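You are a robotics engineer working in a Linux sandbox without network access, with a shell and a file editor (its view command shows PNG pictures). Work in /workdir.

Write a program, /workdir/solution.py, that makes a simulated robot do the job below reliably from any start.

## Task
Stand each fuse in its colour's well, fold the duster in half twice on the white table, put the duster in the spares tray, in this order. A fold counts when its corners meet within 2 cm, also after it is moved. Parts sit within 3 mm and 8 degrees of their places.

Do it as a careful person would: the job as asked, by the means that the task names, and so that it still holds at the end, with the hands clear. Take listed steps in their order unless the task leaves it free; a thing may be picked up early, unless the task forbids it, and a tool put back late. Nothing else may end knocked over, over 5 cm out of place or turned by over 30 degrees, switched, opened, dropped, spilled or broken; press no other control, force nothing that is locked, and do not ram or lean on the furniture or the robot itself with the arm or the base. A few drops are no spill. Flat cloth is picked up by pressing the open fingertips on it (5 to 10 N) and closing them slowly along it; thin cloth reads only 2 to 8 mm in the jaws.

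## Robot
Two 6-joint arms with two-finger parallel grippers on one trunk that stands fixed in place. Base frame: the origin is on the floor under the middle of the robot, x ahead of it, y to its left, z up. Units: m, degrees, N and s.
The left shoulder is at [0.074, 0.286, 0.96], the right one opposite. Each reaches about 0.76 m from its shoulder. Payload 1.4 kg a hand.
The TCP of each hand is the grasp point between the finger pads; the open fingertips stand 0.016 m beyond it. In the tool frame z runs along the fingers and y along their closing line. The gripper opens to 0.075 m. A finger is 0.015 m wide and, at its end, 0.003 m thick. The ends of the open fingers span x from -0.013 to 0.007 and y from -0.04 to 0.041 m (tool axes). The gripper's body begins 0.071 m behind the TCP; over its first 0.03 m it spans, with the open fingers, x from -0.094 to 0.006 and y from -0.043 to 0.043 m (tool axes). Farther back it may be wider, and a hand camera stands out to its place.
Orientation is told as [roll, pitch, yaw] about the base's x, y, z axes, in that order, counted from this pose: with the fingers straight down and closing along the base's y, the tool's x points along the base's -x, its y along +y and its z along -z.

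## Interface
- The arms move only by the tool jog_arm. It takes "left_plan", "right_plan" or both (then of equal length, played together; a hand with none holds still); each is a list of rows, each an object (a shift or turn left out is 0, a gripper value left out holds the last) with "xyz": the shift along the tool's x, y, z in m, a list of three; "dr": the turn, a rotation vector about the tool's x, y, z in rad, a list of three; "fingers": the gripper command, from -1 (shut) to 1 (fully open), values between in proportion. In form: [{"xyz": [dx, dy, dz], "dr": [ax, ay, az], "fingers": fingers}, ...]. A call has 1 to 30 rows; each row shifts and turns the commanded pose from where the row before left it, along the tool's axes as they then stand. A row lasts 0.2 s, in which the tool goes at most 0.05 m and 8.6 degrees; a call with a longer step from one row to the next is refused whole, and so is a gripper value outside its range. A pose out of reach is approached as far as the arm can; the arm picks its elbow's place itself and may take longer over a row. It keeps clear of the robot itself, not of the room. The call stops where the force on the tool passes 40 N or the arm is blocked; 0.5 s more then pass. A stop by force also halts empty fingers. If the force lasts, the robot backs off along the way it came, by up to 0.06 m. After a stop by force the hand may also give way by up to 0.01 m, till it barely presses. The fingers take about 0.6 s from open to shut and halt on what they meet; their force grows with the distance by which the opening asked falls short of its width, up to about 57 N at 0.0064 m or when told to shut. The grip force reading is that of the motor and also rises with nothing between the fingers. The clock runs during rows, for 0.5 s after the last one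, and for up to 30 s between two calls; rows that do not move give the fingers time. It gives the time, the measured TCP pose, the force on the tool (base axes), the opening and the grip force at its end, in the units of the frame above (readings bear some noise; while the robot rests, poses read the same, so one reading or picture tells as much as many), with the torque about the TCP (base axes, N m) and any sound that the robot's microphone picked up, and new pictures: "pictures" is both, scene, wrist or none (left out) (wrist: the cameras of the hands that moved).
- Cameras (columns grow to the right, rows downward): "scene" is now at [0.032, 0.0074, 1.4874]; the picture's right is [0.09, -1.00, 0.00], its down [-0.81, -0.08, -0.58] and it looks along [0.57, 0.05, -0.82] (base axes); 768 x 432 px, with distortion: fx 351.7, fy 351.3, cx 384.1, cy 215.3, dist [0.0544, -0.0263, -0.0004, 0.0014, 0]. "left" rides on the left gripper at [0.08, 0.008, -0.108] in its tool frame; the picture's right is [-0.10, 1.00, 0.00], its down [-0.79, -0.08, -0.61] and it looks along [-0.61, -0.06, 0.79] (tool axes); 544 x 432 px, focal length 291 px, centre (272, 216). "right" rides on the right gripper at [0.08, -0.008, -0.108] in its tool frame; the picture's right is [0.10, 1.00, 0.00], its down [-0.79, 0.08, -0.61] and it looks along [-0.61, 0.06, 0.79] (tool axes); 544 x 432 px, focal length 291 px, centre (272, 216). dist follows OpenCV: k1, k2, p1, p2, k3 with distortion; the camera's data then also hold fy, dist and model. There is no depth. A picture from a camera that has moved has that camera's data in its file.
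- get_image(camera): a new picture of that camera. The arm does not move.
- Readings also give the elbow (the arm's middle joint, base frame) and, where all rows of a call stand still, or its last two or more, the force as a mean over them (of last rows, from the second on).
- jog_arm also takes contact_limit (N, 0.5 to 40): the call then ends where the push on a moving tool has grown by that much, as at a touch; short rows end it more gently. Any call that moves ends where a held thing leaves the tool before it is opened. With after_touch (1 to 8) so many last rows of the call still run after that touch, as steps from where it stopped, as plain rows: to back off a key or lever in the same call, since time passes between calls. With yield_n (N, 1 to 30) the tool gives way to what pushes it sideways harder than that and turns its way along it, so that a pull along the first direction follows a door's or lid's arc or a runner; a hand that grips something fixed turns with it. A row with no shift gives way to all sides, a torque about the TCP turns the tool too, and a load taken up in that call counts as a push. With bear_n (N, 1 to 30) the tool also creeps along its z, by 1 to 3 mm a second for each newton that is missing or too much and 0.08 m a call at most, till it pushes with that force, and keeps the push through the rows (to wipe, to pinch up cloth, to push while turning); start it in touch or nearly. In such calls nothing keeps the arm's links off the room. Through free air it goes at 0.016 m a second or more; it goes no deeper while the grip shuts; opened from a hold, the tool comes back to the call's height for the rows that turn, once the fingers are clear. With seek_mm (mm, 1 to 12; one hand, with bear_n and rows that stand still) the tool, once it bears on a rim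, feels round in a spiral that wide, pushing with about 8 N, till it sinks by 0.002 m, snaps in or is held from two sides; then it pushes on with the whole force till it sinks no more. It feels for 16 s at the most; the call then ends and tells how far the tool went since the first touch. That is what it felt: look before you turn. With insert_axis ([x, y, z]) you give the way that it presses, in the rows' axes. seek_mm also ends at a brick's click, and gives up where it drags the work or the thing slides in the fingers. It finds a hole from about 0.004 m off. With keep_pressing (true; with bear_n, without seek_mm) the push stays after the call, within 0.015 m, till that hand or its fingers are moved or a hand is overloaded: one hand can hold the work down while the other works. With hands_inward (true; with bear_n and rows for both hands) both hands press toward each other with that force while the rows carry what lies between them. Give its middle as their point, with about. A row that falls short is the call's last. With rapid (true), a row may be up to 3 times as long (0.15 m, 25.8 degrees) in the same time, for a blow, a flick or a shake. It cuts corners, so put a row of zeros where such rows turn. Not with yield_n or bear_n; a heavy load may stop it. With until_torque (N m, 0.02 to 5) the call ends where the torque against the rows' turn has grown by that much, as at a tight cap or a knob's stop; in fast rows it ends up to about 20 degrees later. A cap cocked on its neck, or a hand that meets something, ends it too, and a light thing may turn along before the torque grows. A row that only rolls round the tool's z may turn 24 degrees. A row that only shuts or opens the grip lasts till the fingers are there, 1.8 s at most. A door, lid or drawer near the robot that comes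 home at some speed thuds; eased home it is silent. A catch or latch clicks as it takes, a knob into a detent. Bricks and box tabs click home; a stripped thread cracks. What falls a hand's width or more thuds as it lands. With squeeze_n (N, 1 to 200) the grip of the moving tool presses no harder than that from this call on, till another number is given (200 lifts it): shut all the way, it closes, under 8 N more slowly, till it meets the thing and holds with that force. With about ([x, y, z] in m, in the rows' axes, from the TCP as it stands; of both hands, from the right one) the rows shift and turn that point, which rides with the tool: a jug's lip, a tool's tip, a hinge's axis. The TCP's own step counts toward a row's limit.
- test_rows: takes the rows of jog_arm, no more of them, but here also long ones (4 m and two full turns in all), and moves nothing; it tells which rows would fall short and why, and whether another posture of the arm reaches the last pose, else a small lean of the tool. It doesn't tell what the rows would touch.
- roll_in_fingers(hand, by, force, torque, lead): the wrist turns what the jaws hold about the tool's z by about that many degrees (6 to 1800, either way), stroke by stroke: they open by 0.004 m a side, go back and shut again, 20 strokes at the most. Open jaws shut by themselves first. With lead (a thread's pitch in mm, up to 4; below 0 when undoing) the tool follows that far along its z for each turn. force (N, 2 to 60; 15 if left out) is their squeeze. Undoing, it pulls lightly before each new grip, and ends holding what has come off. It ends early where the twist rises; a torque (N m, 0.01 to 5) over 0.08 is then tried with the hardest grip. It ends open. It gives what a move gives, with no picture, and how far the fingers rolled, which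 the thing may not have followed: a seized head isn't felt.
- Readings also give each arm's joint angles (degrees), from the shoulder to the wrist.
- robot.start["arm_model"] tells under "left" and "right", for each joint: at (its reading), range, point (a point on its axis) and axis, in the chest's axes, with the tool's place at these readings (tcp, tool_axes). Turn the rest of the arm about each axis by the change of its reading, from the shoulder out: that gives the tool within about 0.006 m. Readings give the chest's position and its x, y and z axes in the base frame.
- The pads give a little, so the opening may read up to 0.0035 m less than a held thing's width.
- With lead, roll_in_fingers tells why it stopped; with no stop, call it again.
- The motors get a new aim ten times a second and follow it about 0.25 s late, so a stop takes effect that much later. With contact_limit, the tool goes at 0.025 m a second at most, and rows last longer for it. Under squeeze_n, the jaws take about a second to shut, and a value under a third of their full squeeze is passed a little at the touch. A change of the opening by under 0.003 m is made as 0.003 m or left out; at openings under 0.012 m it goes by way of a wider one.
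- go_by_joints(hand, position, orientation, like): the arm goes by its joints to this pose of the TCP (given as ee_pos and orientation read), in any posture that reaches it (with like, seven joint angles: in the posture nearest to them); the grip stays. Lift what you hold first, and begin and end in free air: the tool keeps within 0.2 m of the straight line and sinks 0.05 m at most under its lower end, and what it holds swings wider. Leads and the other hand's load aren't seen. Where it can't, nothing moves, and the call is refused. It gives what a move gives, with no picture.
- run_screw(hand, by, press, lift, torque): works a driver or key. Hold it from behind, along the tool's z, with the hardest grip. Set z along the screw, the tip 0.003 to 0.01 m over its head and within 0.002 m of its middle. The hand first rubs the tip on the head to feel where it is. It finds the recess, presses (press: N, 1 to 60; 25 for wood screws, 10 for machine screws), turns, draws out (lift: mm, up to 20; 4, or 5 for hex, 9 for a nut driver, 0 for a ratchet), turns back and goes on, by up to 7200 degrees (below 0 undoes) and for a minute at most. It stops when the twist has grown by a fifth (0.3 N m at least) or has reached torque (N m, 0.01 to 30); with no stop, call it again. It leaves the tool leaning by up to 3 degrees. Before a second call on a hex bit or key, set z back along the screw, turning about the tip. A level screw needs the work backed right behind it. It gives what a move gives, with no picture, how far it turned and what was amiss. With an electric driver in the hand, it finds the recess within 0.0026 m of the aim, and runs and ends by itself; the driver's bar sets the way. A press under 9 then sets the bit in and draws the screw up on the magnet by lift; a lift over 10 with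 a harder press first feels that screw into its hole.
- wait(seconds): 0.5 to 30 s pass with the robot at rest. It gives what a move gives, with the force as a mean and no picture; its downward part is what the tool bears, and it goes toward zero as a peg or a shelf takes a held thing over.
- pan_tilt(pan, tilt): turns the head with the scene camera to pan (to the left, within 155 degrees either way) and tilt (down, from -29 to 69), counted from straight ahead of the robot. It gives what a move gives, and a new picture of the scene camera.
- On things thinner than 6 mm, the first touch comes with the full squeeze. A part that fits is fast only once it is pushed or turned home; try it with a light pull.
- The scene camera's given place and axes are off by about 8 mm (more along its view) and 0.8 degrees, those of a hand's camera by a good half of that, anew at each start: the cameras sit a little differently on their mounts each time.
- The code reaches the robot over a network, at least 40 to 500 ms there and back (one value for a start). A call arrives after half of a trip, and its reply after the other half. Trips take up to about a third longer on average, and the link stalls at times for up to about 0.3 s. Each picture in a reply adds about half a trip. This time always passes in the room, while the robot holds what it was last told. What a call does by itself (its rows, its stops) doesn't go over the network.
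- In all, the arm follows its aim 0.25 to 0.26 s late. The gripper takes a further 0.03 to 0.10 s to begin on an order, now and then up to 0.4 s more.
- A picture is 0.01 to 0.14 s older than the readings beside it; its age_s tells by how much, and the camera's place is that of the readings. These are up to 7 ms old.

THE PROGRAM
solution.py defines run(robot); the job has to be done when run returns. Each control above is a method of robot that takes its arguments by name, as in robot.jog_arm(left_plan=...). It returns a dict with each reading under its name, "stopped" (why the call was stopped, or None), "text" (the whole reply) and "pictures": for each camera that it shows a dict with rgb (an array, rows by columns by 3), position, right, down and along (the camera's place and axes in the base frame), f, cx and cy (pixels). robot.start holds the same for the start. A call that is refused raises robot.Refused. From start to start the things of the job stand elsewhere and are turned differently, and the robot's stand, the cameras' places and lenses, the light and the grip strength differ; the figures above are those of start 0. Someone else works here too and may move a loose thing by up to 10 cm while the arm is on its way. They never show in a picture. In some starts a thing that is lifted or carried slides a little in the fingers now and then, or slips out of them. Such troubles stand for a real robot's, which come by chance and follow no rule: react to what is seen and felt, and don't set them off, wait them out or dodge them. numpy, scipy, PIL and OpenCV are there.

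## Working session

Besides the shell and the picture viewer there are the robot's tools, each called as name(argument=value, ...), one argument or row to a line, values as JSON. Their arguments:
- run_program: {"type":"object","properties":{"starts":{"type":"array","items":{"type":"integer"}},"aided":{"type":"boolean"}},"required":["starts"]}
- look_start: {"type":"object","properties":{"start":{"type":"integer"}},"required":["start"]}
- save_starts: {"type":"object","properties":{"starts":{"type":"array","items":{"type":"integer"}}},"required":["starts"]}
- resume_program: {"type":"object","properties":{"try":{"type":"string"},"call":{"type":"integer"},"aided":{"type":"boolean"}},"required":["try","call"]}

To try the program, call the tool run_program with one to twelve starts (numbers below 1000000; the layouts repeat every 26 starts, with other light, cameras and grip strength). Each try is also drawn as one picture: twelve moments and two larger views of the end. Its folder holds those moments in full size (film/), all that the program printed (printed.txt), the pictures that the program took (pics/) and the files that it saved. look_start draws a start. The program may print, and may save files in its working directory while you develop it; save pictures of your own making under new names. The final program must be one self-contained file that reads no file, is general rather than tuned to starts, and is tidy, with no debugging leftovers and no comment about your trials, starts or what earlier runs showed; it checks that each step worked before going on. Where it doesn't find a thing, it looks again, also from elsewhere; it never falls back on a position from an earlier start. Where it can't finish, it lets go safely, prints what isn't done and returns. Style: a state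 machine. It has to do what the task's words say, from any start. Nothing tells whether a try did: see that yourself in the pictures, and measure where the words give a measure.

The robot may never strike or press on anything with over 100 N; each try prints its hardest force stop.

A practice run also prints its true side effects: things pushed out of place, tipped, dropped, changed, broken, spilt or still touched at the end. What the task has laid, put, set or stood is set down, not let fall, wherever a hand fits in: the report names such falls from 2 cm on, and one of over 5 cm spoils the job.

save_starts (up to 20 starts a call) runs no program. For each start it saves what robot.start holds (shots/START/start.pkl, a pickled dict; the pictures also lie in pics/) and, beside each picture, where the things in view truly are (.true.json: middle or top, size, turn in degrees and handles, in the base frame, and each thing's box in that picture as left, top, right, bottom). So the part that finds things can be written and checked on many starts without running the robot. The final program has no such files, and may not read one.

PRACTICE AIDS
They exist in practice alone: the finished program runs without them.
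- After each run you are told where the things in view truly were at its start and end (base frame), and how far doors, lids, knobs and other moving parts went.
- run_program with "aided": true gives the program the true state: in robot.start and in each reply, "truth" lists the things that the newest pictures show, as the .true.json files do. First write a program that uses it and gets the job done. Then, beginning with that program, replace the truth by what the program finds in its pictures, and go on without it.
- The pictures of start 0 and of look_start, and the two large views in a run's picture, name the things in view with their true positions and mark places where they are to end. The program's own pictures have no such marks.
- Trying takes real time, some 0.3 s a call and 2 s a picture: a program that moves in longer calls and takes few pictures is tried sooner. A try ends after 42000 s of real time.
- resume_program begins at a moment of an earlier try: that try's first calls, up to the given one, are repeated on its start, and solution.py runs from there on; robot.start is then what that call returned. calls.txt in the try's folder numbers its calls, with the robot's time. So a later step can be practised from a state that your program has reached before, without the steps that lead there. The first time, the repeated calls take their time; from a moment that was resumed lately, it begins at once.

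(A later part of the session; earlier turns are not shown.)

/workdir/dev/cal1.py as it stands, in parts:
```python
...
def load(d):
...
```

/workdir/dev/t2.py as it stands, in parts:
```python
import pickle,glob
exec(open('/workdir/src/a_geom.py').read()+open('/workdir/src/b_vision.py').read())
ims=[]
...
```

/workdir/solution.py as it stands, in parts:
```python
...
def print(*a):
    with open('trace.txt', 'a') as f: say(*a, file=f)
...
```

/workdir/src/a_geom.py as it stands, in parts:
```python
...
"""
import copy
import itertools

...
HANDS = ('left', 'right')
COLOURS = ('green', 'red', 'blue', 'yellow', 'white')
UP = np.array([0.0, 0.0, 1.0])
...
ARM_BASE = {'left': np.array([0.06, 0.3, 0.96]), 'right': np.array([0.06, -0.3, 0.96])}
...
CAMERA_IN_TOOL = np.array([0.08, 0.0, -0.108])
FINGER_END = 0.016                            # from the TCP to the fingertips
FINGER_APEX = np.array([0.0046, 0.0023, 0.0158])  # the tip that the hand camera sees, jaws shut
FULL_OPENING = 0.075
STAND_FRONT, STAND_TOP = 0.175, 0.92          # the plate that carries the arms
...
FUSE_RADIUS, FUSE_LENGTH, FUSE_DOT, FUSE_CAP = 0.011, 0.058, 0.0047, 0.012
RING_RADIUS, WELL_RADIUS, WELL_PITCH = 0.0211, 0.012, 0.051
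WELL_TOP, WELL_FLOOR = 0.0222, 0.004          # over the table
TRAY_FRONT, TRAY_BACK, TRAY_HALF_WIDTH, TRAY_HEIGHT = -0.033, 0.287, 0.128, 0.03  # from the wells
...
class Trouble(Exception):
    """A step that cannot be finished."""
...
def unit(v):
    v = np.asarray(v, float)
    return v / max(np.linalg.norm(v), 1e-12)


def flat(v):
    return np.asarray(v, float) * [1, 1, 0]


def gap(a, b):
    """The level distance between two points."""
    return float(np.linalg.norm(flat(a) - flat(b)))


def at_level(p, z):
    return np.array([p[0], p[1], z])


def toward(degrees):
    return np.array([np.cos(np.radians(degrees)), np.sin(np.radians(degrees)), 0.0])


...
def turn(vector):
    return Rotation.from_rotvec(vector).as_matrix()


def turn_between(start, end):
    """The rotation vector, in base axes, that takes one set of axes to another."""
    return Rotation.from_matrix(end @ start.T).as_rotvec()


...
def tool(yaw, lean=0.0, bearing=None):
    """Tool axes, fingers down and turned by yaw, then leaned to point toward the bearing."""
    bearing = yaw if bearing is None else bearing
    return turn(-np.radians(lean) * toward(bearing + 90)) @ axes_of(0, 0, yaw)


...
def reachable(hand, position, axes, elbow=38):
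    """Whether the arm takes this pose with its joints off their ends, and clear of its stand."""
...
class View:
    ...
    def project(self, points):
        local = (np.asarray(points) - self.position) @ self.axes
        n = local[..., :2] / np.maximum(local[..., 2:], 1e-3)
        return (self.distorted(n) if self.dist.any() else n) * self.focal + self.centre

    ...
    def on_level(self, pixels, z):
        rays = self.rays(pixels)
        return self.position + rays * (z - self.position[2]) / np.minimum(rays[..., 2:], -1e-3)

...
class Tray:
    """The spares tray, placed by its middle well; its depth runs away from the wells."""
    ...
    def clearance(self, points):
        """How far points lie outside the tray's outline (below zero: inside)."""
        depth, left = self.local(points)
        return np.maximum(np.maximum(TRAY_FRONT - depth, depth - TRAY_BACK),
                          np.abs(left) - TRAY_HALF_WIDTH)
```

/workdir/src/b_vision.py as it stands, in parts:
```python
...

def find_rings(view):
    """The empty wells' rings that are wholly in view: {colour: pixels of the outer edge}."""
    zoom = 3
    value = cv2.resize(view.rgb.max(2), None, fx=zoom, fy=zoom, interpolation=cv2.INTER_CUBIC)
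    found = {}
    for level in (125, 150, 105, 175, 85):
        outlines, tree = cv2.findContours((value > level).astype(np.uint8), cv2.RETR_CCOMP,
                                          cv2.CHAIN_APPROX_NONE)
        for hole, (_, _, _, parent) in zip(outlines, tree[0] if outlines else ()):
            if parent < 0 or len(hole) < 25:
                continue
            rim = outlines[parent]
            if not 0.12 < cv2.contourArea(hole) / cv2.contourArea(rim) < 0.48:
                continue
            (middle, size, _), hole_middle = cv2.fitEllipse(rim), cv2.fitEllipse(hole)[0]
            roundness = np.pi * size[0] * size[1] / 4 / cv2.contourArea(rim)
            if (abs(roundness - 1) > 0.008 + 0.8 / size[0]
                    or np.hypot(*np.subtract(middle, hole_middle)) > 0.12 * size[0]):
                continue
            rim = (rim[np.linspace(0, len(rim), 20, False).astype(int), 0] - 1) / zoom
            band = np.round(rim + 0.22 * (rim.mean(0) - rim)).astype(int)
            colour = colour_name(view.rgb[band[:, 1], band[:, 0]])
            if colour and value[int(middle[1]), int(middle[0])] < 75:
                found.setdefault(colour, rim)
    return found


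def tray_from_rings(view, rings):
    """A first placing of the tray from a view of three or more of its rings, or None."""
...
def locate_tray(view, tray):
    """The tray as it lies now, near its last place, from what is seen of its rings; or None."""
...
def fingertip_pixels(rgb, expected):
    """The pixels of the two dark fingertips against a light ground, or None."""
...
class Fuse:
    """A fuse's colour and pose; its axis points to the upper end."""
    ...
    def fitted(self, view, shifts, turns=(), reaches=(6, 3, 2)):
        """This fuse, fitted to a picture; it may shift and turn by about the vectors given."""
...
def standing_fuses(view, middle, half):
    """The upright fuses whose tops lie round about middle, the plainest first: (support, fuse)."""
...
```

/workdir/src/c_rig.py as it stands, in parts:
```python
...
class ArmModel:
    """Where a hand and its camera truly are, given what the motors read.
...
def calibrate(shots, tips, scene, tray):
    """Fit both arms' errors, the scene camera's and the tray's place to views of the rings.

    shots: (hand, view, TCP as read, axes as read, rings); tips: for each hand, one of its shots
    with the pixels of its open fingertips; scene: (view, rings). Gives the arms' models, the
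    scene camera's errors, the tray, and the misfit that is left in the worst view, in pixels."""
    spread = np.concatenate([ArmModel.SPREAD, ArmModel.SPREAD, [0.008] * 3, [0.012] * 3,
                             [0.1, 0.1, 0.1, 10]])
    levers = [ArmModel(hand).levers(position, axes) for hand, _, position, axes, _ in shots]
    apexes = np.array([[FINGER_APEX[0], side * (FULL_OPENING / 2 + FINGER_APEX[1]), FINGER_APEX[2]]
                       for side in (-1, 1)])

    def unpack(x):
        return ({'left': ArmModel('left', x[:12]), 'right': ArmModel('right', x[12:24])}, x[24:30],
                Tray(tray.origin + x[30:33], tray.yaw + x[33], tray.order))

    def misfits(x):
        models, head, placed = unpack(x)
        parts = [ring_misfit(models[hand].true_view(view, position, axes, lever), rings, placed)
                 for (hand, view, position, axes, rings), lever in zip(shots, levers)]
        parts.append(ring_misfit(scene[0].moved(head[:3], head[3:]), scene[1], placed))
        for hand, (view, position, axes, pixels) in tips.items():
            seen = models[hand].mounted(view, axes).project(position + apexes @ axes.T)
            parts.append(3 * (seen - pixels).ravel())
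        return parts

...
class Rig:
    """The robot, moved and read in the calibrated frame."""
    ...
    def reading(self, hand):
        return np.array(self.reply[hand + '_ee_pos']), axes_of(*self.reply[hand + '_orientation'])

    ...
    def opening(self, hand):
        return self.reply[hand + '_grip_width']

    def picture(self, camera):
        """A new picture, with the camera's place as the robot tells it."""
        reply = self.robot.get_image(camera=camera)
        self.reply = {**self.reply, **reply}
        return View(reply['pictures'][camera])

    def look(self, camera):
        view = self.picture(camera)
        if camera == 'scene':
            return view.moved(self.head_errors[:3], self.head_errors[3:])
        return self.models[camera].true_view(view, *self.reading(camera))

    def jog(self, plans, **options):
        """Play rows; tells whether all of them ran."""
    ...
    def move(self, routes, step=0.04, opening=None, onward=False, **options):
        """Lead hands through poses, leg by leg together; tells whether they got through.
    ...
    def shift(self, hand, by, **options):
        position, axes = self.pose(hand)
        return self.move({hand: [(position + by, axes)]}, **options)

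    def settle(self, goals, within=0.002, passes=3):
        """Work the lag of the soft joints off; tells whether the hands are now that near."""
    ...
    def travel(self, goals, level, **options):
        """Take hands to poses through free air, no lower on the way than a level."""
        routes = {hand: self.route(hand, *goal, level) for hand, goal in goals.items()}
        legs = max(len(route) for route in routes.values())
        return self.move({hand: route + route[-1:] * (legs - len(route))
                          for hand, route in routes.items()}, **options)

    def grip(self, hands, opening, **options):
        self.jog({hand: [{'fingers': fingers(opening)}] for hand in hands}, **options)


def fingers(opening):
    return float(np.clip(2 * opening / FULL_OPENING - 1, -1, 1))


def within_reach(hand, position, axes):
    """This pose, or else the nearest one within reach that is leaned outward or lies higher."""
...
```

```bash
cd /workdir && python - <<'E'
s=open('src/b_vision.py').read()
s=s.replace('''def find_rings(view):
    """The empty wells' rings that are wholly in view: {colour: pixels of the outer edge}."""''','''def find_rings(view, tray=None):
    """The empty wells' rings that are wholly in view: {colour: pixels of the outer edge}.

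    A rough place of the tray tells how large they have to look."""''')
s=s.replace("""            band = np.round(rim + 0.22""","""            width = tray and np.ptp(view.on_level(rim, tray.origin[2]), axis=0)[:2]
            if tray and np.abs(width / (2 * RING_RADIUS) - 1).max() > 0.4:
                continue
            band = np.round(rim + 0.22""")
open('src/b_vision.py','w').write(s)
s=open('src/c_rig.py').read()
s+='''def viewpoint(hand, target, axes, distance, lowest, slant=17):
    """A pose, near these axes, whose camera sees a target at a slant (degrees) to the fingers."""
    sight = CAMERA_IN_TOOL + distance * toward(90 + slant)[[0, 2, 1]]
    side = np.cross(unit(flat(target - ARM_BASE[hand])), UP)
    for lean in sorted(range(-12, 70, 3), key=abs):
        leaned = turn(np.radians(lean) * side) @ axes
        position = target - leaned @ sight
        position[2] = max(position[2], lowest)
        if reachable(hand, position, leaned):
            return position, leaned
    return None


'''
open('src/c_rig.py','w').write(s)
E
cat > src/e_job.py <<'E'
# ------------------------------------------------------------------------------------- the job

PARKED = {'left': np.array([0.27, 0.46, 0.96]), 'right': np.array([0.27, -0.48, 0.96])}
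# Views of the wells for calibrating: yaw, lean to the left, distance, slant.
RING_VIEWS = {'right': ((0, 0, 0.28, 17), (55, 0, 0.24, 17), (95, 0, 0.25, 17), (-55, 0, 0.24, 17),
                        (0, 16, 0.24, 17), (0, -16, 0.24, 17)),
              'left': ((-60, 0, 0.42, 24), (-110, 0, 0.34, 24), (-70, 0, 0.30, 20), (-15, 0, 0.34, 24))}
FUSE_OPENING = 0.042
FUSE_HOLD = np.array([-0.002, 0.0, -0.008])   # a held fuse's top, in the tool frame


class Job:
    """The state machine. Each state is a method that does a step and returns the next state."""

    def __init__(self, robot):
        self.rig, self.tries = Rig(robot), collections.Counter()
        self.tray = None
        self.loose, self.seated = {}, set()
        self.fuse = self.grasp = self.held = None
        self.to_do = ['stand the fuses in their wells', 'fold the duster twice',
                      'put the duster in the tray']

    def run(self, state):
        while state:
            try:
                state = state()
            except (Trouble, self.rig.robot.Refused) as trouble:
                print('Stopped:', trouble)
                state = None if state == self.give_up else self.give_up
        print('Not done: ' + '; '.join(self.to_do) if self.to_do else 'The job is done.')

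    def attempt(self, what, limit):
        self.tries[what] += 1
        if self.tries[what] > limit:
            raise Trouble(f'could not {what}')
        return self.tries[what]

    def level(self, height):
        return self.tray.table + height

    def park(self, hands=HANDS):
        away = {hand: (PARKED[hand], tool(0)) for hand in hands
                if np.linalg.norm(self.rig.pose(hand)[0] - PARKED[hand]) > 0.03}
        if away:
            self.rig.travel(away, self.level(0.14) if self.tray else PARKED['left'][2] - 0.02)

    def give_up(self):
        """Set down what the hands hold, let go and draw back."""
        for hand in HANDS:
            if self.tray and 0.001 < self.rig.opening(hand) < 0.025:
                position, axes = self.rig.pose(hand)
                self.rig.move({hand: [(at_level(position, self.level(0.02)), axes)]}, contact_limit=4)
            self.rig.grip([hand], FUSE_OPENING)
        self.park()

    # -------------------------------------------------------------------------- calibration

    def find_tray(self):
        attempt = self.attempt('find the tray', 6)
        self.tray = None
        self.park()
        self.rig.grip(HANDS, FULL_OPENING)
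        if attempt > 1:
            pan, tilt = self.rig.robot.start['head pan, tilt']
            self.rig.robot.pan_tilt(pan=pan + (-12, 6, -25)[attempt % 3],
                                    tilt=min(tilt + (4, -6)[attempt % 2], 68))
        view = self.rig.picture('scene')
        self.tray = tray_from_rings(view, find_rings(view))
        return self.calibrate if self.tray else self.find_tray

    def calibrate(self):
        rig, shots, tips, whole = self.rig, [], {}, None
        scene = rig.picture('scene')
        for hand in ('right', 'left'):
            for yaw, lean, distance, slant in RING_VIEWS[hand]:
                pose = viewpoint(hand, self.tray.origin, tool(yaw, lean, 90), distance,
                                 self.level(0.13), slant)
                if pose:
                    rig.travel({hand: pose}, self.level(0.13))
                    view = rig.picture(hand)
                    rings = find_rings(view, self.tray)
                    shots.append((hand, view, *rig.reading(hand), rings))
                    if len(rings) == len(COLOURS):
                        whole = whole or tray_from_rings(view, rings)
            self.park([hand])
            view, (position, axes) = rig.picture(hand), rig.reading(hand)
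            ground = np.max([view.rgb] + [shot[1].rgb for shot in shots if shot[0] == hand], 0)
            pixels = fingertip_pixels(ground, view.project(position + OPEN_APEXES @ axes.T))
            if pixels is not None:
                tips[hand] = view, position, axes, pixels
        if whole is None or len(tips) < 2:
            return self.find_tray
        models, head_errors, tray, misfit = calibrate(
            [shot for shot in shots if shot[4]], tips, (scene, find_rings(scene, whole)), whole)
        note('calibrated', misfit, [len(shot[4]) for shot in shots], tray.origin, tray.yaw)
        if misfit > 2:
            return self.find_tray
        rig.models, rig.head_errors, self.tray = models, head_errors, tray
        return self.survey_fuses

    # -------------------------------------------------------------------------------- fuses

    def seat(self, colour):
        """A fuse as it stands in its well."""
        return Fuse(colour, at_level(self.tray.well(colour), self.level(WELL_FLOOR + FUSE_LENGTH / 2)))

    def is_seated(self, view, colour):
        seat = self.seat(colour)
        seen = seat.fitted(view, 0.003 * np.eye(3)[:2], reaches=(3, 2))
        note('seated?', colour, seen.support(view), gap(seen.middle, seat.middle))
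        return seen.support(view) > 0.4 and gap(seen.middle, seat.middle) < 0.005

    def note_fuses(self, view, middle, half):
        """Take note of the loose fuses that stand round about a place; tells their colours."""
        found = {}
        for support, fuse in standing_fuses(view, at_level(middle, self.level(FUSE_LENGTH)), half):
            if (support > 0.38 and fuse.colour not in self.seated
                    and self.tray.clearance(fuse.middle) > 0.004):
                found.setdefault(fuse.colour, fuse)
        self.loose.update(found)
        return set(found)

    def survey_fuses(self):
        """See from the head which fuses are in their wells and where the others are."""
        self.park()
        view = self.rig.look('scene')
        self.tray = locate_tray(view, self.tray) or self.tray
        self.seated = {colour for colour in COLOURS if self.is_seated(view, colour)}
        self.loose = {}
        if len(self.seated) == len(COLOURS):
            self.to_do.remove('stand the fuses in their wells')
            return self.survey_duster
        self.note_fuses(view, self.tray.point(0, 0.05), 0.36)
        note('survey', self.seated, {c: f.middle for c, f in self.loose.items()})
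        return self.choose_fuse if len(self.loose) + len(self.seated) == len(COLOURS) \
            else self.search_fuses

    def search_fuses(self):
        """Look for the fuses that the head doesn't see with the right hand's camera."""
        self.attempt('find all the fuses', 12)
        for depth, left in ((-0.1, 0.0), (-0.1, -0.14), (-0.1, 0.16), (0.05, 0.22), (0.05, -0.16)):
            target = self.tray.point(depth, left)
            poses = [viewpoint('right', target, tool(yaw), 0.28, self.level(0.13), 20)
                     for yaw in (0, 45, -45, 80)]
            if any(poses) and len(self.loose) + len(self.seated) < len(COLOURS):
                self.rig.travel({'right': next(filter(None, poses))}, self.level(0.13))
                view = self.rig.look('right')
                self.seated |= {colour for colour in COLOURS if self.is_seated(view, colour)}
                self.note_fuses(view, target, 0.25)
        return self.choose_fuse if self.loose else self.survey_fuses

    def obstacles(self, colour):
        """The middles of the fuses other than this one."""
        others = [fuse for c, fuse in self.loose.items() if c != colour]
        return np.array([fuse.middle for fuse in others + [self.seat(c) for c in self.seated]]
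                        ).reshape(-1, 3)

    def plan_grasp(self, fuse):
        """The cost, and the tool axes for picking a fuse up and for standing it in its well."""
        others = self.obstacles(fuse.colour)

        def cost(top, yaw, lean, opening):
            axes = tool(yaw, lean)
            position = top - axes @ FUSE_HOLD
            if not (reachable('right', position, axes) and reachable('right', position + 0.05 * UP, axes)):
                return np.inf
            ahead, aside = (others - top) @ toward(yaw), np.abs((others - top) @ toward(yaw + 90))
            room = np.hypot(np.maximum(np.abs(ahead - 0.008) - 0.02, 0),
                            np.maximum(aside - opening / 2 - 0.012, 0)) - FUSE_RADIUS
            return 6000 * max(0, 0.012 - room.min(initial=1)) + 0.1 * abs(yaw - 10)

        best = np.inf, None, None
        for lean in range(0, 37, 4):
            picks = {yaw: cost(fuse.top, yaw, lean, FUSE_OPENING) for yaw in range(-90, 121, 10)}
            puts = {yaw: cost(self.seat(fuse.colour).top, yaw, lean, 0.034) + 0.2 * abs(yaw - self.tray.yaw)
                    for yaw in range(-60, 91, 10)}
            pick, put = min(picks, key=picks.get), min(puts, key=puts.get)
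            if picks[pick] + puts[put] + lean < best[0]:
                best = picks[pick] + puts[put] + lean, tool(pick, lean), tool(put, lean)
        return best

    def choose_fuse(self):
        costs = {colour: self.plan_grasp(fuse)[0] + 200 * self.tray.clearance(fuse.middle)
                 + 40 * self.tries[f'pick up the {colour} fuse'] for colour, fuse in self.loose.items()}
        self.fuse = self.loose[min(costs, key=costs.get)]
        return self.approach_fuse

    def approach_fuse(self):
        """Hover over the fuse and see it from close by, till it is where the hand goes down."""
        rig, colour = self.rig, self.fuse.colour
        self.attempt(f'pick up the {colour} fuse', 10)
        cost, *self.grasp = self.plan_grasp(self.fuse)
        if cost == np.inf:
            raise Trouble(f'the {colour} fuse is out of reach')
        hover = self.fuse.top - self.grasp[0] @ FUSE_HOLD + 0.05 * UP, self.grasp[0]
        rig.travel({'right': hover}, self.level(0.11), opening=FUSE_OPENING)
        rig.settle({'right': hover}, 0.003, 1)
        view = rig.look('right')
        if colour not in self.note_fuses(view, self.fuse.middle, 0.13):
            return self.survey_fuses
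        moved, self.fuse = gap(self.fuse.middle, self.loose[colour].middle), self.loose[colour]
        note('fuse', colour, self.fuse.middle, 'moved', moved)
        return self.approach_fuse if moved > 0.012 else self.grasp_fuse

    def grasp_fuse(self):
        rig, axes = self.rig, self.grasp[0]
        position = self.fuse.top - axes @ FUSE_HOLD
        rig.move({'right': [(position + 0.032 * UP, axes)]}, step=0.02)
        if rig.move({'right': [(position, axes)]}, step=0.01, contact_limit=8):
            rig.settle({'right': (position, axes)}, 0.002, 2)
            rig.jog({'right': [{'fingers': fingers(2 * FUSE_RADIUS + 0.005)}, {'fingers': -1}]})
            if self.holds_fuse():
                position, axes = rig.pose('right')
                note('grasped', (self.fuse.top - position) @ axes, rig.opening('right'))
                self.held = Fuse(self.fuse.colour, (self.fuse.middle - position) @ axes * [1, 0, 1],
                                 axes[2] * [1, 0, 1])
                return self.carry_fuse
        return self.withdraw

    def holds_fuse(self):
        return abs(self.rig.opening('right') - 2 * FUSE_RADIUS + 0.001) < 0.004

    def withdraw(self):
        """Open the fingers and rise straight up, clear of the fuses."""
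        self.rig.grip(['right'], 0.034 if self.rig.opening('right') < 0.03 else FUSE_OPENING)
        position, axes = self.rig.pose('right')
        self.rig.move({'right': [(at_level(position, max(position[2] + 0.04, self.level(0.1))), axes)]},
                      step=0.015)
        return self.survey_fuses

    def in_hand(self):
        """The held fuse, in the base frame."""
        position, axes = self.rig.pose('right')
        return Fuse(self.held.colour, position + axes @ self.held.middle, axes @ self.held.axis)

    def upright_at(self, foot, axes):
        """The pose, near these axes, that holds the fuse upright with its foot at a point."""
        axes = turn(np.cross(axes @ self.held.axis, UP)) @ axes
        return foot - axes @ self.held.foot, axes

    def carry_fuse(self):
        """Take the fuse to its well: low where the way is free, else over the other fuses."""
        start, well = self.fuse.foot, self.tray.well(self.fuse.colour)
        others = self.obstacles(self.fuse.colour)

        def free(way):
            points = np.concatenate([np.linspace(a, b, 20) for a, b in zip(way, way[1:])])
            return np.linalg.norm(flat(points[:, None] - others), axis=2).min(initial=1) > 0.038

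        ways = [[start, well]] + [[start, well - depth * toward(self.tray.yaw), well]
                                  for depth in (0.05, 0.09, -0.05)]
        way = next(filter(free, ways), None)
        height = self.level(TRAY_HEIGHT + 0.018 if way else FUSE_LENGTH + 0.024)
        points = np.concatenate([np.linspace(a, b, 3) for a, b in itertools.pairwise(way or ways[0])])
        rotation = turn_between(*self.grasp)
        route = [self.upright_at(at_level(point, height), turn(share * rotation) @ self.grasp[0])
                 for point, share in zip(points, np.linspace(0, 1, len(points)))]
        route = [within_reach('right', *pose) for pose in route]
        route.append(self.upright_at(well + 0.02 * UP, self.grasp[1]))
        self.rig.move({'right': route[:1]}, step=0.02)
        if self.holds_fuse():
            self.rig.move({'right': route[1:]}, step=0.025)
        return self.aim_fuse if self.holds_fuse() else self.withdraw

    def aim_fuse(self):
        """See how the fuse sits in the fingers, and where its well is."""
        self.attempt(f'get the {self.fuse.colour} fuse into its well', 8)
        view, expected = self.rig.look('right'), self.in_hand()
        position, axes = self.rig.pose('right')
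        seen = held_fuse(view, expected, axes)
        note('in hand', seen.support(view), (seen.foot - expected.foot) @ axes,
             np.degrees(np.cross(expected.axis, seen.axis)) @ axes)
        if seen.support(view) > 0.3:
            self.held = Fuse(seen.colour, (seen.middle - position) @ axes, seen.axis @ axes)
        tray = locate_tray(view, self.tray)
        if tray is None:
            self.rig.shift('right', 0.06 * UP)
            tray = locate_tray(self.rig.look('scene'), self.tray)
            if tray is None:
                return self.aim_fuse
        moved, self.tray = gap(tray.well(seen.colour), self.tray.well(seen.colour)), tray
        note('tray moved', moved)
        if moved < 0.012:
            return self.insert_fuse
        self.fuse = self.in_hand()
        self.grasp[0] = self.rig.pose('right')[1]
        return self.carry_fuse

    def insert_fuse(self):
        rig, colour = self.rig, self.fuse.colour
        well = self.tray.well(colour)
        for height in (0.012, 0.007, 0.005, 0.004, 0.004):
            rig.move({'right': [self.upright_at(well + height * UP, self.grasp[1])]}, step=0.01)
            foot = self.in_hand().foot
            note('  over well', foot - well, np.degrees(self.in_hand().axis[:2]))
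            if gap(foot, well) < 0.0008 and foot[2] < well[2] + 0.009:
                break
        floor = at_level(well, self.level(WELL_FLOOR))
        rig.move({'right': [self.upright_at(floor - 0.004 * UP, self.grasp[1])]}, step=0.005,
                 contact_limit=4)
        note('  lowered', self.in_hand().foot - floor, rig.reply['right_wrist_force'])
        if not self.holds_fuse():
            return self.withdraw
        if self.in_hand().foot[2] > floor[2] + 0.008:
            rig.jog({'right': [{'xyz': [0, 0, 0]}] * 3}, bear_n=6, seek_mm=4,
                    insert_axis=(-rig.reading('right')[1][2]).tolist())
            note('  sought', self.in_hand().foot - floor, rig.reply['right_wrist_force'])
        if self.in_hand().foot[2] > floor[2] + 0.008:
            rig.shift('right', 0.022 * UP, step=0.01)
            return self.aim_fuse
        return self.withdraw

E
python - <<'E'
s=open('/workdir/src/a_geom.py').read()
s=s.replace("import copy\n","import collections\nimport copy\n")
s=s.replace("""FINGER_APEX = np.array([0.0046, 0.0023, 0.0158])  # the tip that the hand camera sees, jaws shut
""","""OPEN_APEXES = np.array([[0.0046, -0.0398, 0.0158], [0.0046, 0.0398, 0.0158]])  # as the camera sees
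""")
open('/workdir/src/a_geom.py','w').write(s)
s=open('/workdir/src/c_rig.py').read()
s=s.replace("""    apexes = np.array([[FINGER_APEX[0], side * (FULL_OPENING / 2 + FINGER_APEX[1]), FINGER_APEX[2]]
                       for side in (-1, 1)])
""","").replace("position + apexes @","position + OPEN_APEXES @")
open('/workdir/src/c_rig.py','w').write(s)
s=open('/workdir/src/b_vision.py').read()
s+='''def held_fuse(view, expected, axes):
    """The fuse in the fingers of a tool with these axes; it may have slid or swung in them."""
    guesses = [Fuse(expected.colour, expected.middle + sunk * expected.axis + aside * axes[:, 0],
                    turn(swing * axes[:, 1]) @ expected.axis)
               for sunk in np.arange(-0.018, 0.007, 0.003) for aside in np.arange(-0.008, 0.009, 0.002)
               for swing in np.arange(-0.24, 0.25, 0.08)]
    guesses = [expected] + sorted(guesses, key=lambda fuse: -fuse.support(view))[:3]
    fits = [fuse.fitted(view, (axes * [0.002, 0.001, 0.002]).T, (axes * [0.01, 0.04, 0]).T[:2], (4, 2))
            for fuse in guesses]
    return max(fits, key=lambda fuse: fuse.support(view) + 0.03 * (fuse is fits[0]))


'''
open('/workdir/src/b_vision.py','w').write(s)
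E
cat > src/f_cloth_job.py <<'E'
    def survey_duster(self):
        return None
E
cat > src/z_main.py <<'E'


def run(robot):
    job = Job(robot)
    job.run(job.find_tray)
E
cat > dev/wrap.py <<'E'


# ---- development wrapper
import pickle, base64, time, zlib, traceback
np.set_printoptions(precision=4, suppress=True, linewidth=200)
def _fmt(a):
    if isinstance(a, (float, np.floating)): return '%.4g' % a
    if isinstance(a, np.ndarray): return '[' + ' '.join(_fmt(x) if a.ndim > 1 else '%g' % round(float(x), 4) for x in a) + ']'
    if isinstance(a, dict): return '{' + ', '.join(f'{k}: {_fmt(v)}' for k, v in a.items()) + '}'
    if isinstance(a, (list, tuple)): return '(' + ', '.join(_fmt(v) for v in a) + ')'
    return str(a)
def note(*a):
    with open('trace.txt', 'a') as f: f.write(' '.join(_fmt(x) for x in a) + '\n')
TRUTH = {}
class Spy:
    def __init__(s, robot, n=0):
        s._r, s.n, s.start, s.Refused, s.log, s.rig = robot, n, robot.start, robot.Refused, {}, None
        for t in robot.start.get('truth') or []: TRUTH[t['name']] = t
    def __getattr__(s, name):
        def call(**kw):
            s.n += 1
            r = getattr(s._r, name)(**kw)
            for c, p in (r.get('pictures') or {}).items(): cv2.imwrite(f'p{s.n:03d}{c[0]}.png', p['rgb'][:, :, ::-1]); note(f'  #{s.n} pic {c}')
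            for t in r.get('truth') or []: TRUTH[t['name']] = t
            s.log[s.n] = (name, kw, {k: ({c: {a: b for a, b in p.items() if a != 'rgb'} for c, p in v.items()} if k == 'pictures' else v) for k, v in r.items()})
            extra = [l[:170] for l in r['text'].split('\n') if l and not any(l.startswith(k) for k in ('clock', 'left_', 'right_', 'chest', 'head', 'left joints', 'right joints'))]
            if name == 'jog_arm' and extra: note(f'  #{s.n} !', *extra)
            return r
        return call
def run(robot):
    spy = Spy(robot, RESUME_CALL); job = Job(spy); state = 'find_tray'
    if RESUME:
        state, saved, rig = pickle.loads(zlib.decompress(base64.b64decode(RESUME)), fix_imports=False) if False else _load(RESUME)
        job.__dict__.update(saved); job.rig.__dict__.update(rig)
    state = START_STATE or state
    def traced(f):
        def g():
            note(f"#{spy.n} t={job.rig.reply['clock']:.0f} {f.__name__}")
            with open('states.txt', 'a') as out: out.write(f'{spy.n} {f.__name__} ' + _dump((f.__name__, {k: v for k, v in job.__dict__.items() if k != 'rig' and not callable(v)}, {k: v for k, v in job.rig.__dict__.items() if k not in ('robot', 'reply')})) + '\n')
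            if f.__name__ == STOP_STATE: return None
            nxt = f()
            return nxt and traced(nxt)
        return g
    try: job.run(traced(getattr(job, state)))
    except Exception: note(traceback.format_exc()); raise
    finally: pickle.dump(spy.log, open('log.pkl', 'wb'))
import io
class _P(pickle.Pickler):
    def persistent_id(s, o):
        return o.__name__ if isinstance(o, type) and globals().get(o.__name__) is o and o.__module__ == Job.__module__ else None
    def reducer_override(s, o):
        return NotImplemented
class _U(pickle.Unpickler):
    def persistent_load(s, name): return globals()[name]
def _dump(x):
    b = io.BytesIO(); _P(b, 2).dump(x); return base64.b64encode(zlib.compress(b.getvalue())).decode()
def _load(text): return _U(io.BytesIO(zlib.decompress(base64.b64decode(text)))).load()
E
cat > dev/build.py <<'E'
"""build.py [final] | [resume=RUN:CALL] [start=state] [stop=state] [extra=file]"""
import sys,glob,re,ast
opt=dict((a.split('=')+[''])[:2] for a in sys.argv[1:])
parts=[open(f).read() for f in sorted(glob.glob('/workdir/src/[a-y]_*.py'))]
src=''.join(parts)
if 'final' in opt:
    src+=open('/workdir/src/z_main.py').read()
    drop=set()
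    for n in ast.walk(ast.parse(src)):
        if isinstance(n,ast.Expr) and isinstance(n.value,ast.Call) and getattr(n.value.func,'id','')=='note': drop|=set(range(n.lineno,n.end_lineno+1))
    src=''.join(l for i,l in enumerate(src.splitlines(True),1) if i not in drop)
else:
    if 'extra' in opt: src+='\n'+open('/workdir/dev/'+opt['extra']).read()
    blob,call='',0
    if 'resume' in opt:
        r,c=opt['resume'].split(':'); d=glob.glob(f'/workdir/runs/{r}*')[0]
        rows=[l.split() for l in open(d+'/states.txt')]
        row=[x for x in rows if (x[0]==c or x[1]==c)][-1 if c.isdigit() else 0]; call,blob=int(row[0]),row[2]; print('resume',d,'call',call,row[1])
    src+=open('/workdir/dev/wrap.py').read()+f"\nRESUME={blob!r}\nRESUME_CALL={call}\nSTART_STATE={opt.get('start')!r}\nSTOP_STATE={opt.get('stop')!r}\n"
compile(src,'solution.py','exec'); open('/workdir/solution.py','w').write(src); print(len(src.splitlines()),'lines')
E
sed -i 's/pickle.loads(zlib.decompress(base64.b64decode(RESUME)), fix_imports=False) if False else //' dev/wrap.py
python --version; python dev/build.py && python - <<'E'
exec(open('/workdir/solution.py').read())
t=Tray([0.5,-0.27,0.762],13,COLOURS); print(_load(_dump((t,ArmModel('left'))))[0].origin)
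for o in ([0.52,-0.27,0.762],[0.38,-0.3,0.762]):
  for h in HANDS:
    for yaw,lean,d,sl in RING_VIEWS[h]:
        p=viewpoint(h,np.array(o),tool(yaw,lean,90),d,0.87,sl); print(h,yaw,p and (p[0],round(np.degrees(np.arccos(-p[1][2,2])))))
E
```

```text
Python 3.13.15
1103 lines
[ 0.5   -0.27   0.762]
left -60 (array([ 0.4021, -0.1016,  0.9669]), 27)
left -110 (array([ 0.4737, -0.1331,  0.9155]), 33)
left -70 (array([ 0.4465, -0.1673,  0.8837]), 39)
left -15 (array([ 0.3992, -0.175 ,  0.9063]), 33)
right 0 (array([ 0.5015, -0.2711,  0.9207]), 6)
right 55 (array([ 0.5256, -0.2619,  0.8835]), 0)
right 95 (array([ 0.5194, -0.2631,  0.8931]), 0)
right -55 (array([ 0.5256, -0.2781,  0.8835]), 0)
right 0 (array([ 0.5237, -0.3039,  0.879 ]), 16)
right 0 (array([ 0.5176, -0.2373,  0.8794]), 17)
left -60 (array([ 0.2855, -0.1293,  0.9769]), 24)
left -110 (array([ 0.3586, -0.1678,  0.9248]), 27)
left -70 (array([ 0.3328, -0.2047,  0.9014]), 30)
left -15 (array([ 0.2825, -0.2076,  0.9245]), 27)
right 0 (array([ 0.3781, -0.3   ,  0.9218]), 0)
right 55 (array([ 0.3856, -0.2919,  0.8835]), 0)
right 95 (array([ 0.3794, -0.2931,  0.8931]), 0)
right -55 (array([ 0.3856, -0.3081,  0.8835]), 0)
right 0 (array([ 0.3898, -0.3335,  0.8788]), 16)
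right 0 (array([ 0.3898, -0.2665,  0.8788]), 16)
```

run_program(
  starts=[0,1,4,13],
  aided=true,
)

```text
start 0: the program crashed; ended at 0 s after 0 calls; force stops 0; side effects: none; picture: runs/010_start0/film.png
truly, at the start (base frame, m): green spare fuse middle [0.397, -0.263, 0.769], turned -96.0 degrees; red spare fuse middle [0.496, -0.064, 0.769], turned -45.0 degrees; blue spare fuse middle [0.402, -0.377, 0.769], turned -85.0 degrees; yellow spare fuse middle [0.382, -0.162, 0.769], turned -106.0 degrees; white spare fuse middle [0.405, -0.336, 0.769], turned -78.0 degrees; duster middle [0.502, 0.25, 0.762], its own corners [[0.434, 0.33, 0.741], [0.428, 0.2, 0.768], [0.493, 0.147, 0.741], [0.597, 0.379, 0.741]], 29% lying open; white table top [0.581, 0.05, 0.74], turned -77.0 degrees; spares tray top [0.642, -0.243, 0.744], turned -77.0 degrees
truly, at the end (base frame, m): green spare fuse middle [0.397, -0.263, 0.769], turned -96.0 degrees; red spare fuse middle [0.496, -0.064, 0.769], turned -45.0 degrees; blue spare fuse middle [0.402, -0.377, 0.769], turned -85.0 degrees; yellow spare fuse middle [0.382, -0.162, 0.769], turned -106.0 degrees; white spare fuse middle [0.405, -0.336, 0.769], turned -78.0 degrees; duster middle [0.502, 0.25, 0.762], its own corners [[0.434, 0.33, 0.741], [0.428, 0.2, 0.768], [0.493, 0.147, 0.741], [0.597, 0.379, 0.741]], 29% lying open; white table top [0.581, 0.05, 0.74], turned -77.0 degrees; spares tray top [0.642, -0.243, 0.744], turned -77.0 degrees
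Traceback (most recent call last):
  File "solution.py", line 1085, in run
    try: job.run(traced(getattr(job, state)))
         ~~~~~~~^^^^^^^^^^^^^^^^^^^^^^^^^^^^^
  File "solution.py", line 753, in run
    state = state()
  File "solution.py", line 1082, in g
    nxt = f()
  File "solution.py", line 788, in find_tray
    self.park()
    ~~~~~~~~~^^
  File "solution.py", line 772, in park
    self.rig.travel(away, self.level(0.14) if self.tray else PARKED['left'][2] - 0.02)
    ~~~~~~~~~~~~~~~^^^^^^^^^^^^^^^^^^^^^^^^^^^^^^^^^^^^^^^^^^^^^^^^^^^^^^^^^^^^^^^^^^^
  File "solution.py", line 690, in travel
    routes = {hand: self.route(hand, *goal, level) for hand, goal in goals.items()}
                    ~~~~~~~~~~^^^^^^^^^^^^^^^^^^^^
  File "solution.py", line 686, in route
    return way[start[2] > level - 0.01:-1 if position[2] >= level else None] + [(position, axes)]
           ~~~^^^^^^^^^^^^^^^^^^^^^^^^^^^^^^^^^^^^^^^^^^^^^^^^^^^^^^^^^^^^^^
TypeError: slice indices must be integers or None or have an __index__ method

start 1: the program crashed; ended at 0 s after 0 calls; force stops 0; side effects: none; picture: runs/010_start1/film.png
truly, at the start (base frame, m): green spare fuse middle [0.306, -0.33, 0.769], turned -76.0 degrees; red spare fuse middle [0.301, -0.127, 0.769], turned -52.0 degrees; blue spare fuse middle [0.342, -0.467, 0.769], turned -68.0 degrees; yellow spare fuse middle [0.304, -0.233, 0.769], turned -93.0 degrees; white spare fuse middle [0.323, -0.42, 0.769], turned -92.0 degrees; duster middle [0.469, 0.184, 0.762], its own corners [[0.407, 0.269, 0.741], [0.392, 0.139, 0.768], [0.453, 0.082, 0.741], [0.573, 0.306, 0.741]], 29% lying open; white table top [0.533, -0.021, 0.74], turned -81.0 degrees; spares tray top [0.574, -0.318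, 0.744], turned -81.0 degrees; spares tray middle [0.544, -0.323, 0.755], turned -81.0 degrees
truly, at the end (base frame, m): green spare fuse middle [0.306, -0.33, 0.769], turned -76.0 degrees; red spare fuse middle [0.301, -0.127, 0.769], turned -52.0 degrees; blue spare fuse middle [0.342, -0.467, 0.769], turned -68.0 degrees; yellow spare fuse middle [0.304, -0.233, 0.769], turned -93.0 degrees; white spare fuse middle [0.323, -0.42, 0.769], turned -92.0 degrees; duster middle [0.469, 0.184, 0.762], its own corners [[0.407, 0.269, 0.741], [0.392, 0.139, 0.768], [0.453, 0.082, 0.741], [0.573, 0.306, 0.741]], 29% lying open; white table top [0.533, -0.021, 0.74], turned -81.0 degrees; spares tray top [0.574, -0.318, 0.744], turned -81.0 degrees; spares tray middle [0.544, -0.323, 0.755], turned -81.0 degrees
Traceback (most recent call last):
  File "solution.py", line 1085, in run
    try: job.run(traced(getattr(job, state)))
         ~~~~~~~^^^^^^^^^^^^^^^^^^^^^^^^^^^^^
  File "solution.py", line 753, in run
    state = state()
  File "solution.py", line 1082, in g
    nxt = f()
  File "solution.py", line 788, in find_tray
    self.park()
    ~~~~~~~~~^^
  File "solution.py", line 772, in park
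    self.rig.travel(away, self.level(0.14) if self.tray else PARKED['left'][2] - 0.02)
    ~~~~~~~~~~~~~~~^^^^^^^^^^^^^^^^^^^^^^^^^^^^^^^^^^^^^^^^^^^^^^^^^^^^^^^^^^^^^^^^^^^
  File "solution.py", line 690, in travel
    routes = {hand: self.route(hand, *goal, level) for hand, goal in goals.items()}
                    ~~~~~~~~~~^^^^^^^^^^^^^^^^^^^^
  File "solution.py", line 686, in route
    return way[start[2] > level - 0.01:-1 if position[2] >= level else None] + [(position, axes)]
           ~~~^^^^^^^^^^^^^^^^^^^^^^^^^^^^^^^^^^^^^^^^^^^^^^^^^^^^^^^^^^^^^^
TypeError: slice indices must be integers or None or have an __index__ method

start 4: the program crashed; ended at 0 s after 0 calls; force stops 0; side effects: none; picture: runs/010_start4/film.png
truly, at the start (base frame, m): green spare fuse middle [0.323, -0.283, 0.769], turned -110.0 degrees; red spare fuse middle [0.284, -0.19, 0.769], turned -66.0 degrees; blue spare fuse middle [0.373, -0.461, 0.769], turned -56.0 degrees; yellow spare fuse middle [0.292, -0.111, 0.769], turned -104.0 degrees; white spare fuse middle [0.33, -0.337, 0.769], turned -80.0 degrees; duster middle [0.428, 0.215, 0.762], its own corners [[0.36, 0.296, 0.741], [0.353, 0.166, 0.768], [0.418, 0.112, 0.741], [0.524, 0.343, 0.741]], 29% lying open; white table top [0.504, 0.014, 0.74], turned -78.0 degrees; spares tray top [0.563, -0.28, 0.744], turned -78.0 degrees; spares tray middle [0.532, -0.286, 0.755], turned -78.0 degrees
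truly, at the end (base frame, m): green spare fuse middle [0.323, -0.283, 0.769], turned -110.0 degrees; red spare fuse middle [0.284, -0.19, 0.769], turned -66.0 degrees; blue spare fuse middle [0.373, -0.461, 0.769], turned -56.0 degrees; yellow spare fuse middle [0.292, -0.111, 0.769], turned -104.0 degrees; white spare fuse middle [0.33, -0.337, 0.769], turned -80.0 degrees; duster middle [0.428, 0.215, 0.762], its own corners [[0.36, 0.296, 0.741], [0.353, 0.166, 0.768], [0.418, 0.112, 0.741], [0.524, 0.343, 0.741]], 29% lying open; white table top [0.504, 0.014, 0.74], turned -78.0 degrees; spares tray top [0.563, -0.28, 0.744], turned -78.0 degrees; spares tray middle [0.532, -0.286, 0.755], turned -78.0 degrees
Traceback (most recent call last):
  File "solution.py", line 1085, in run
    try: job.run(traced(getattr(job, state)))
         ~~~~~~~^^^^^^^^^^^^^^^^^^^^^^^^^^^^^
  File "solution.py", line 753, in run
    state = state()
  File "solution.py", line 1082, in g
    nxt = f()
  File "solution.py", line 788, in find_tray
    self.park()
    ~~~~~~~~~^^
  File "solution.py", line 772, in park
    self.rig.travel(away, self.level(0.14) if self.tray else PARKED['left'][2] - 0.02)
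    ~~~~~~~~~~~~~~~^^^^^^^^^^^^^^^^^^^^^^^^^^^^^^^^^^^^^^^^^^^^^^^^^^^^^^^^^^^^^^^^^^^
  File "solution.py", line 690, in travel
    routes = {hand: self.route(hand, *goal, level) for hand, goal in goals.items()}
                    ~~~~~~~~~~^^^^^^^^^^^^^^^^^^^^
  File "solution.py", line 686, in route
    return way[start[2] > level - 0.01:-1 if position[2] >= level else None] + [(position, axes)]
           ~~~^^^^^^^^^^^^^^^^^^^^^^^^^^^^^^^^^^^^^^^^^^^^^^^^^^^^^^^^^^^^^^
TypeError: slice indices must be integers or None or have an __index__ method

start 13: the program crashed; ended at 0 s after 0 calls; force stops 0; side effects: none; picture: runs/010_start13/film.png
truly, at the start (base frame, m): green spare fuse middle [0.347, -0.313, 0.769], turned -78.0 degrees; red spare fuse middle [0.381, -0.116, 0.769], turned -55.0 degrees; blue spare fuse middle [0.384, -0.422, 0.769], turned -68.0 degrees; yellow spare fuse middle [0.3, -0.123, 0.769], turned -52.0 degrees; white spare fuse middle [0.33, -0.269, 0.769], turned -44.0 degrees; duster middle [0.439, 0.206, 0.762], its own corners [[0.367, 0.283, 0.741], [0.368, 0.153, 0.768], [0.435, 0.103, 0.741], [0.528, 0.339, 0.741]], 29% lying open; white table top [0.527, 0.011, 0.74], turned -75.0 degrees; spares tray top [0.603, -0.28, 0.744], turned -75.0 degrees; spares tray middle [0.573, -0.288, 0.755], turned -75.0 degrees
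truly, at the end (base frame, m): green spare fuse middle [0.347, -0.313, 0.769], turned -78.0 degrees; red spare fuse middle [0.381, -0.116, 0.769], turned -55.0 degrees; blue spare fuse middle [0.384, -0.422, 0.769], turned -68.0 degrees; yellow spare fuse middle [0.3, -0.123, 0.769], turned -52.0 degrees; white spare fuse middle [0.33, -0.269, 0.769], turned -44.0 degrees; duster middle [0.439, 0.206, 0.762], its own corners [[0.367, 0.283, 0.741], [0.368, 0.153, 0.768], [0.435, 0.103, 0.741], [0.528, 0.339, 0.741]], 29% lying open; white table top [0.527, 0.011, 0.74], turned -75.0 degrees; spares tray top [0.603, -0.28, 0.744], turned -75.0 degrees; spares tray middle [0.573, -0.288, 0.755], turned -75.0 degrees
Traceback (most recent call last):
  File "solution.py", line 1085, in run
    try: job.run(traced(getattr(job, state)))
         ~~~~~~~^^^^^^^^^^^^^^^^^^^^^^^^^^^^^
  File "solution.py", line 753, in run
    state = state()
  File "solution.py", line 1082, in g
    nxt = f()
  File "solution.py", line 788, in find_tray
    self.park()
    ~~~~~~~~~^^
  File "solution.py", line 772, in park
    self.rig.travel(away, self.level(0.14) if self.tray else PARKED['left'][2] - 0.02)
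    ~~~~~~~~~~~~~~~^^^^^^^^^^^^^^^^^^^^^^^^^^^^^^^^^^^^^^^^^^^^^^^^^^^^^^^^^^^^^^^^^^^
  File "solution.py", line 690, in travel
    routes = {hand: self.route(hand, *goal, level) for hand, goal in goals.items()}
                    ~~~~~~~~~~^^^^^^^^^^^^^^^^^^^^
  File "solution.py", line 686, in route
    return way[start[2] > level - 0.01:-1 if position[2] >= level else None] + [(position, axes)]
           ~~~^^^^^^^^^^^^^^^^^^^^^^^^^^^^^^^^^^^^^^^^^^^^^^^^^^^^^^^^^^^^^^
TypeError: slice indices must be integers or None or have an __index__ method
```

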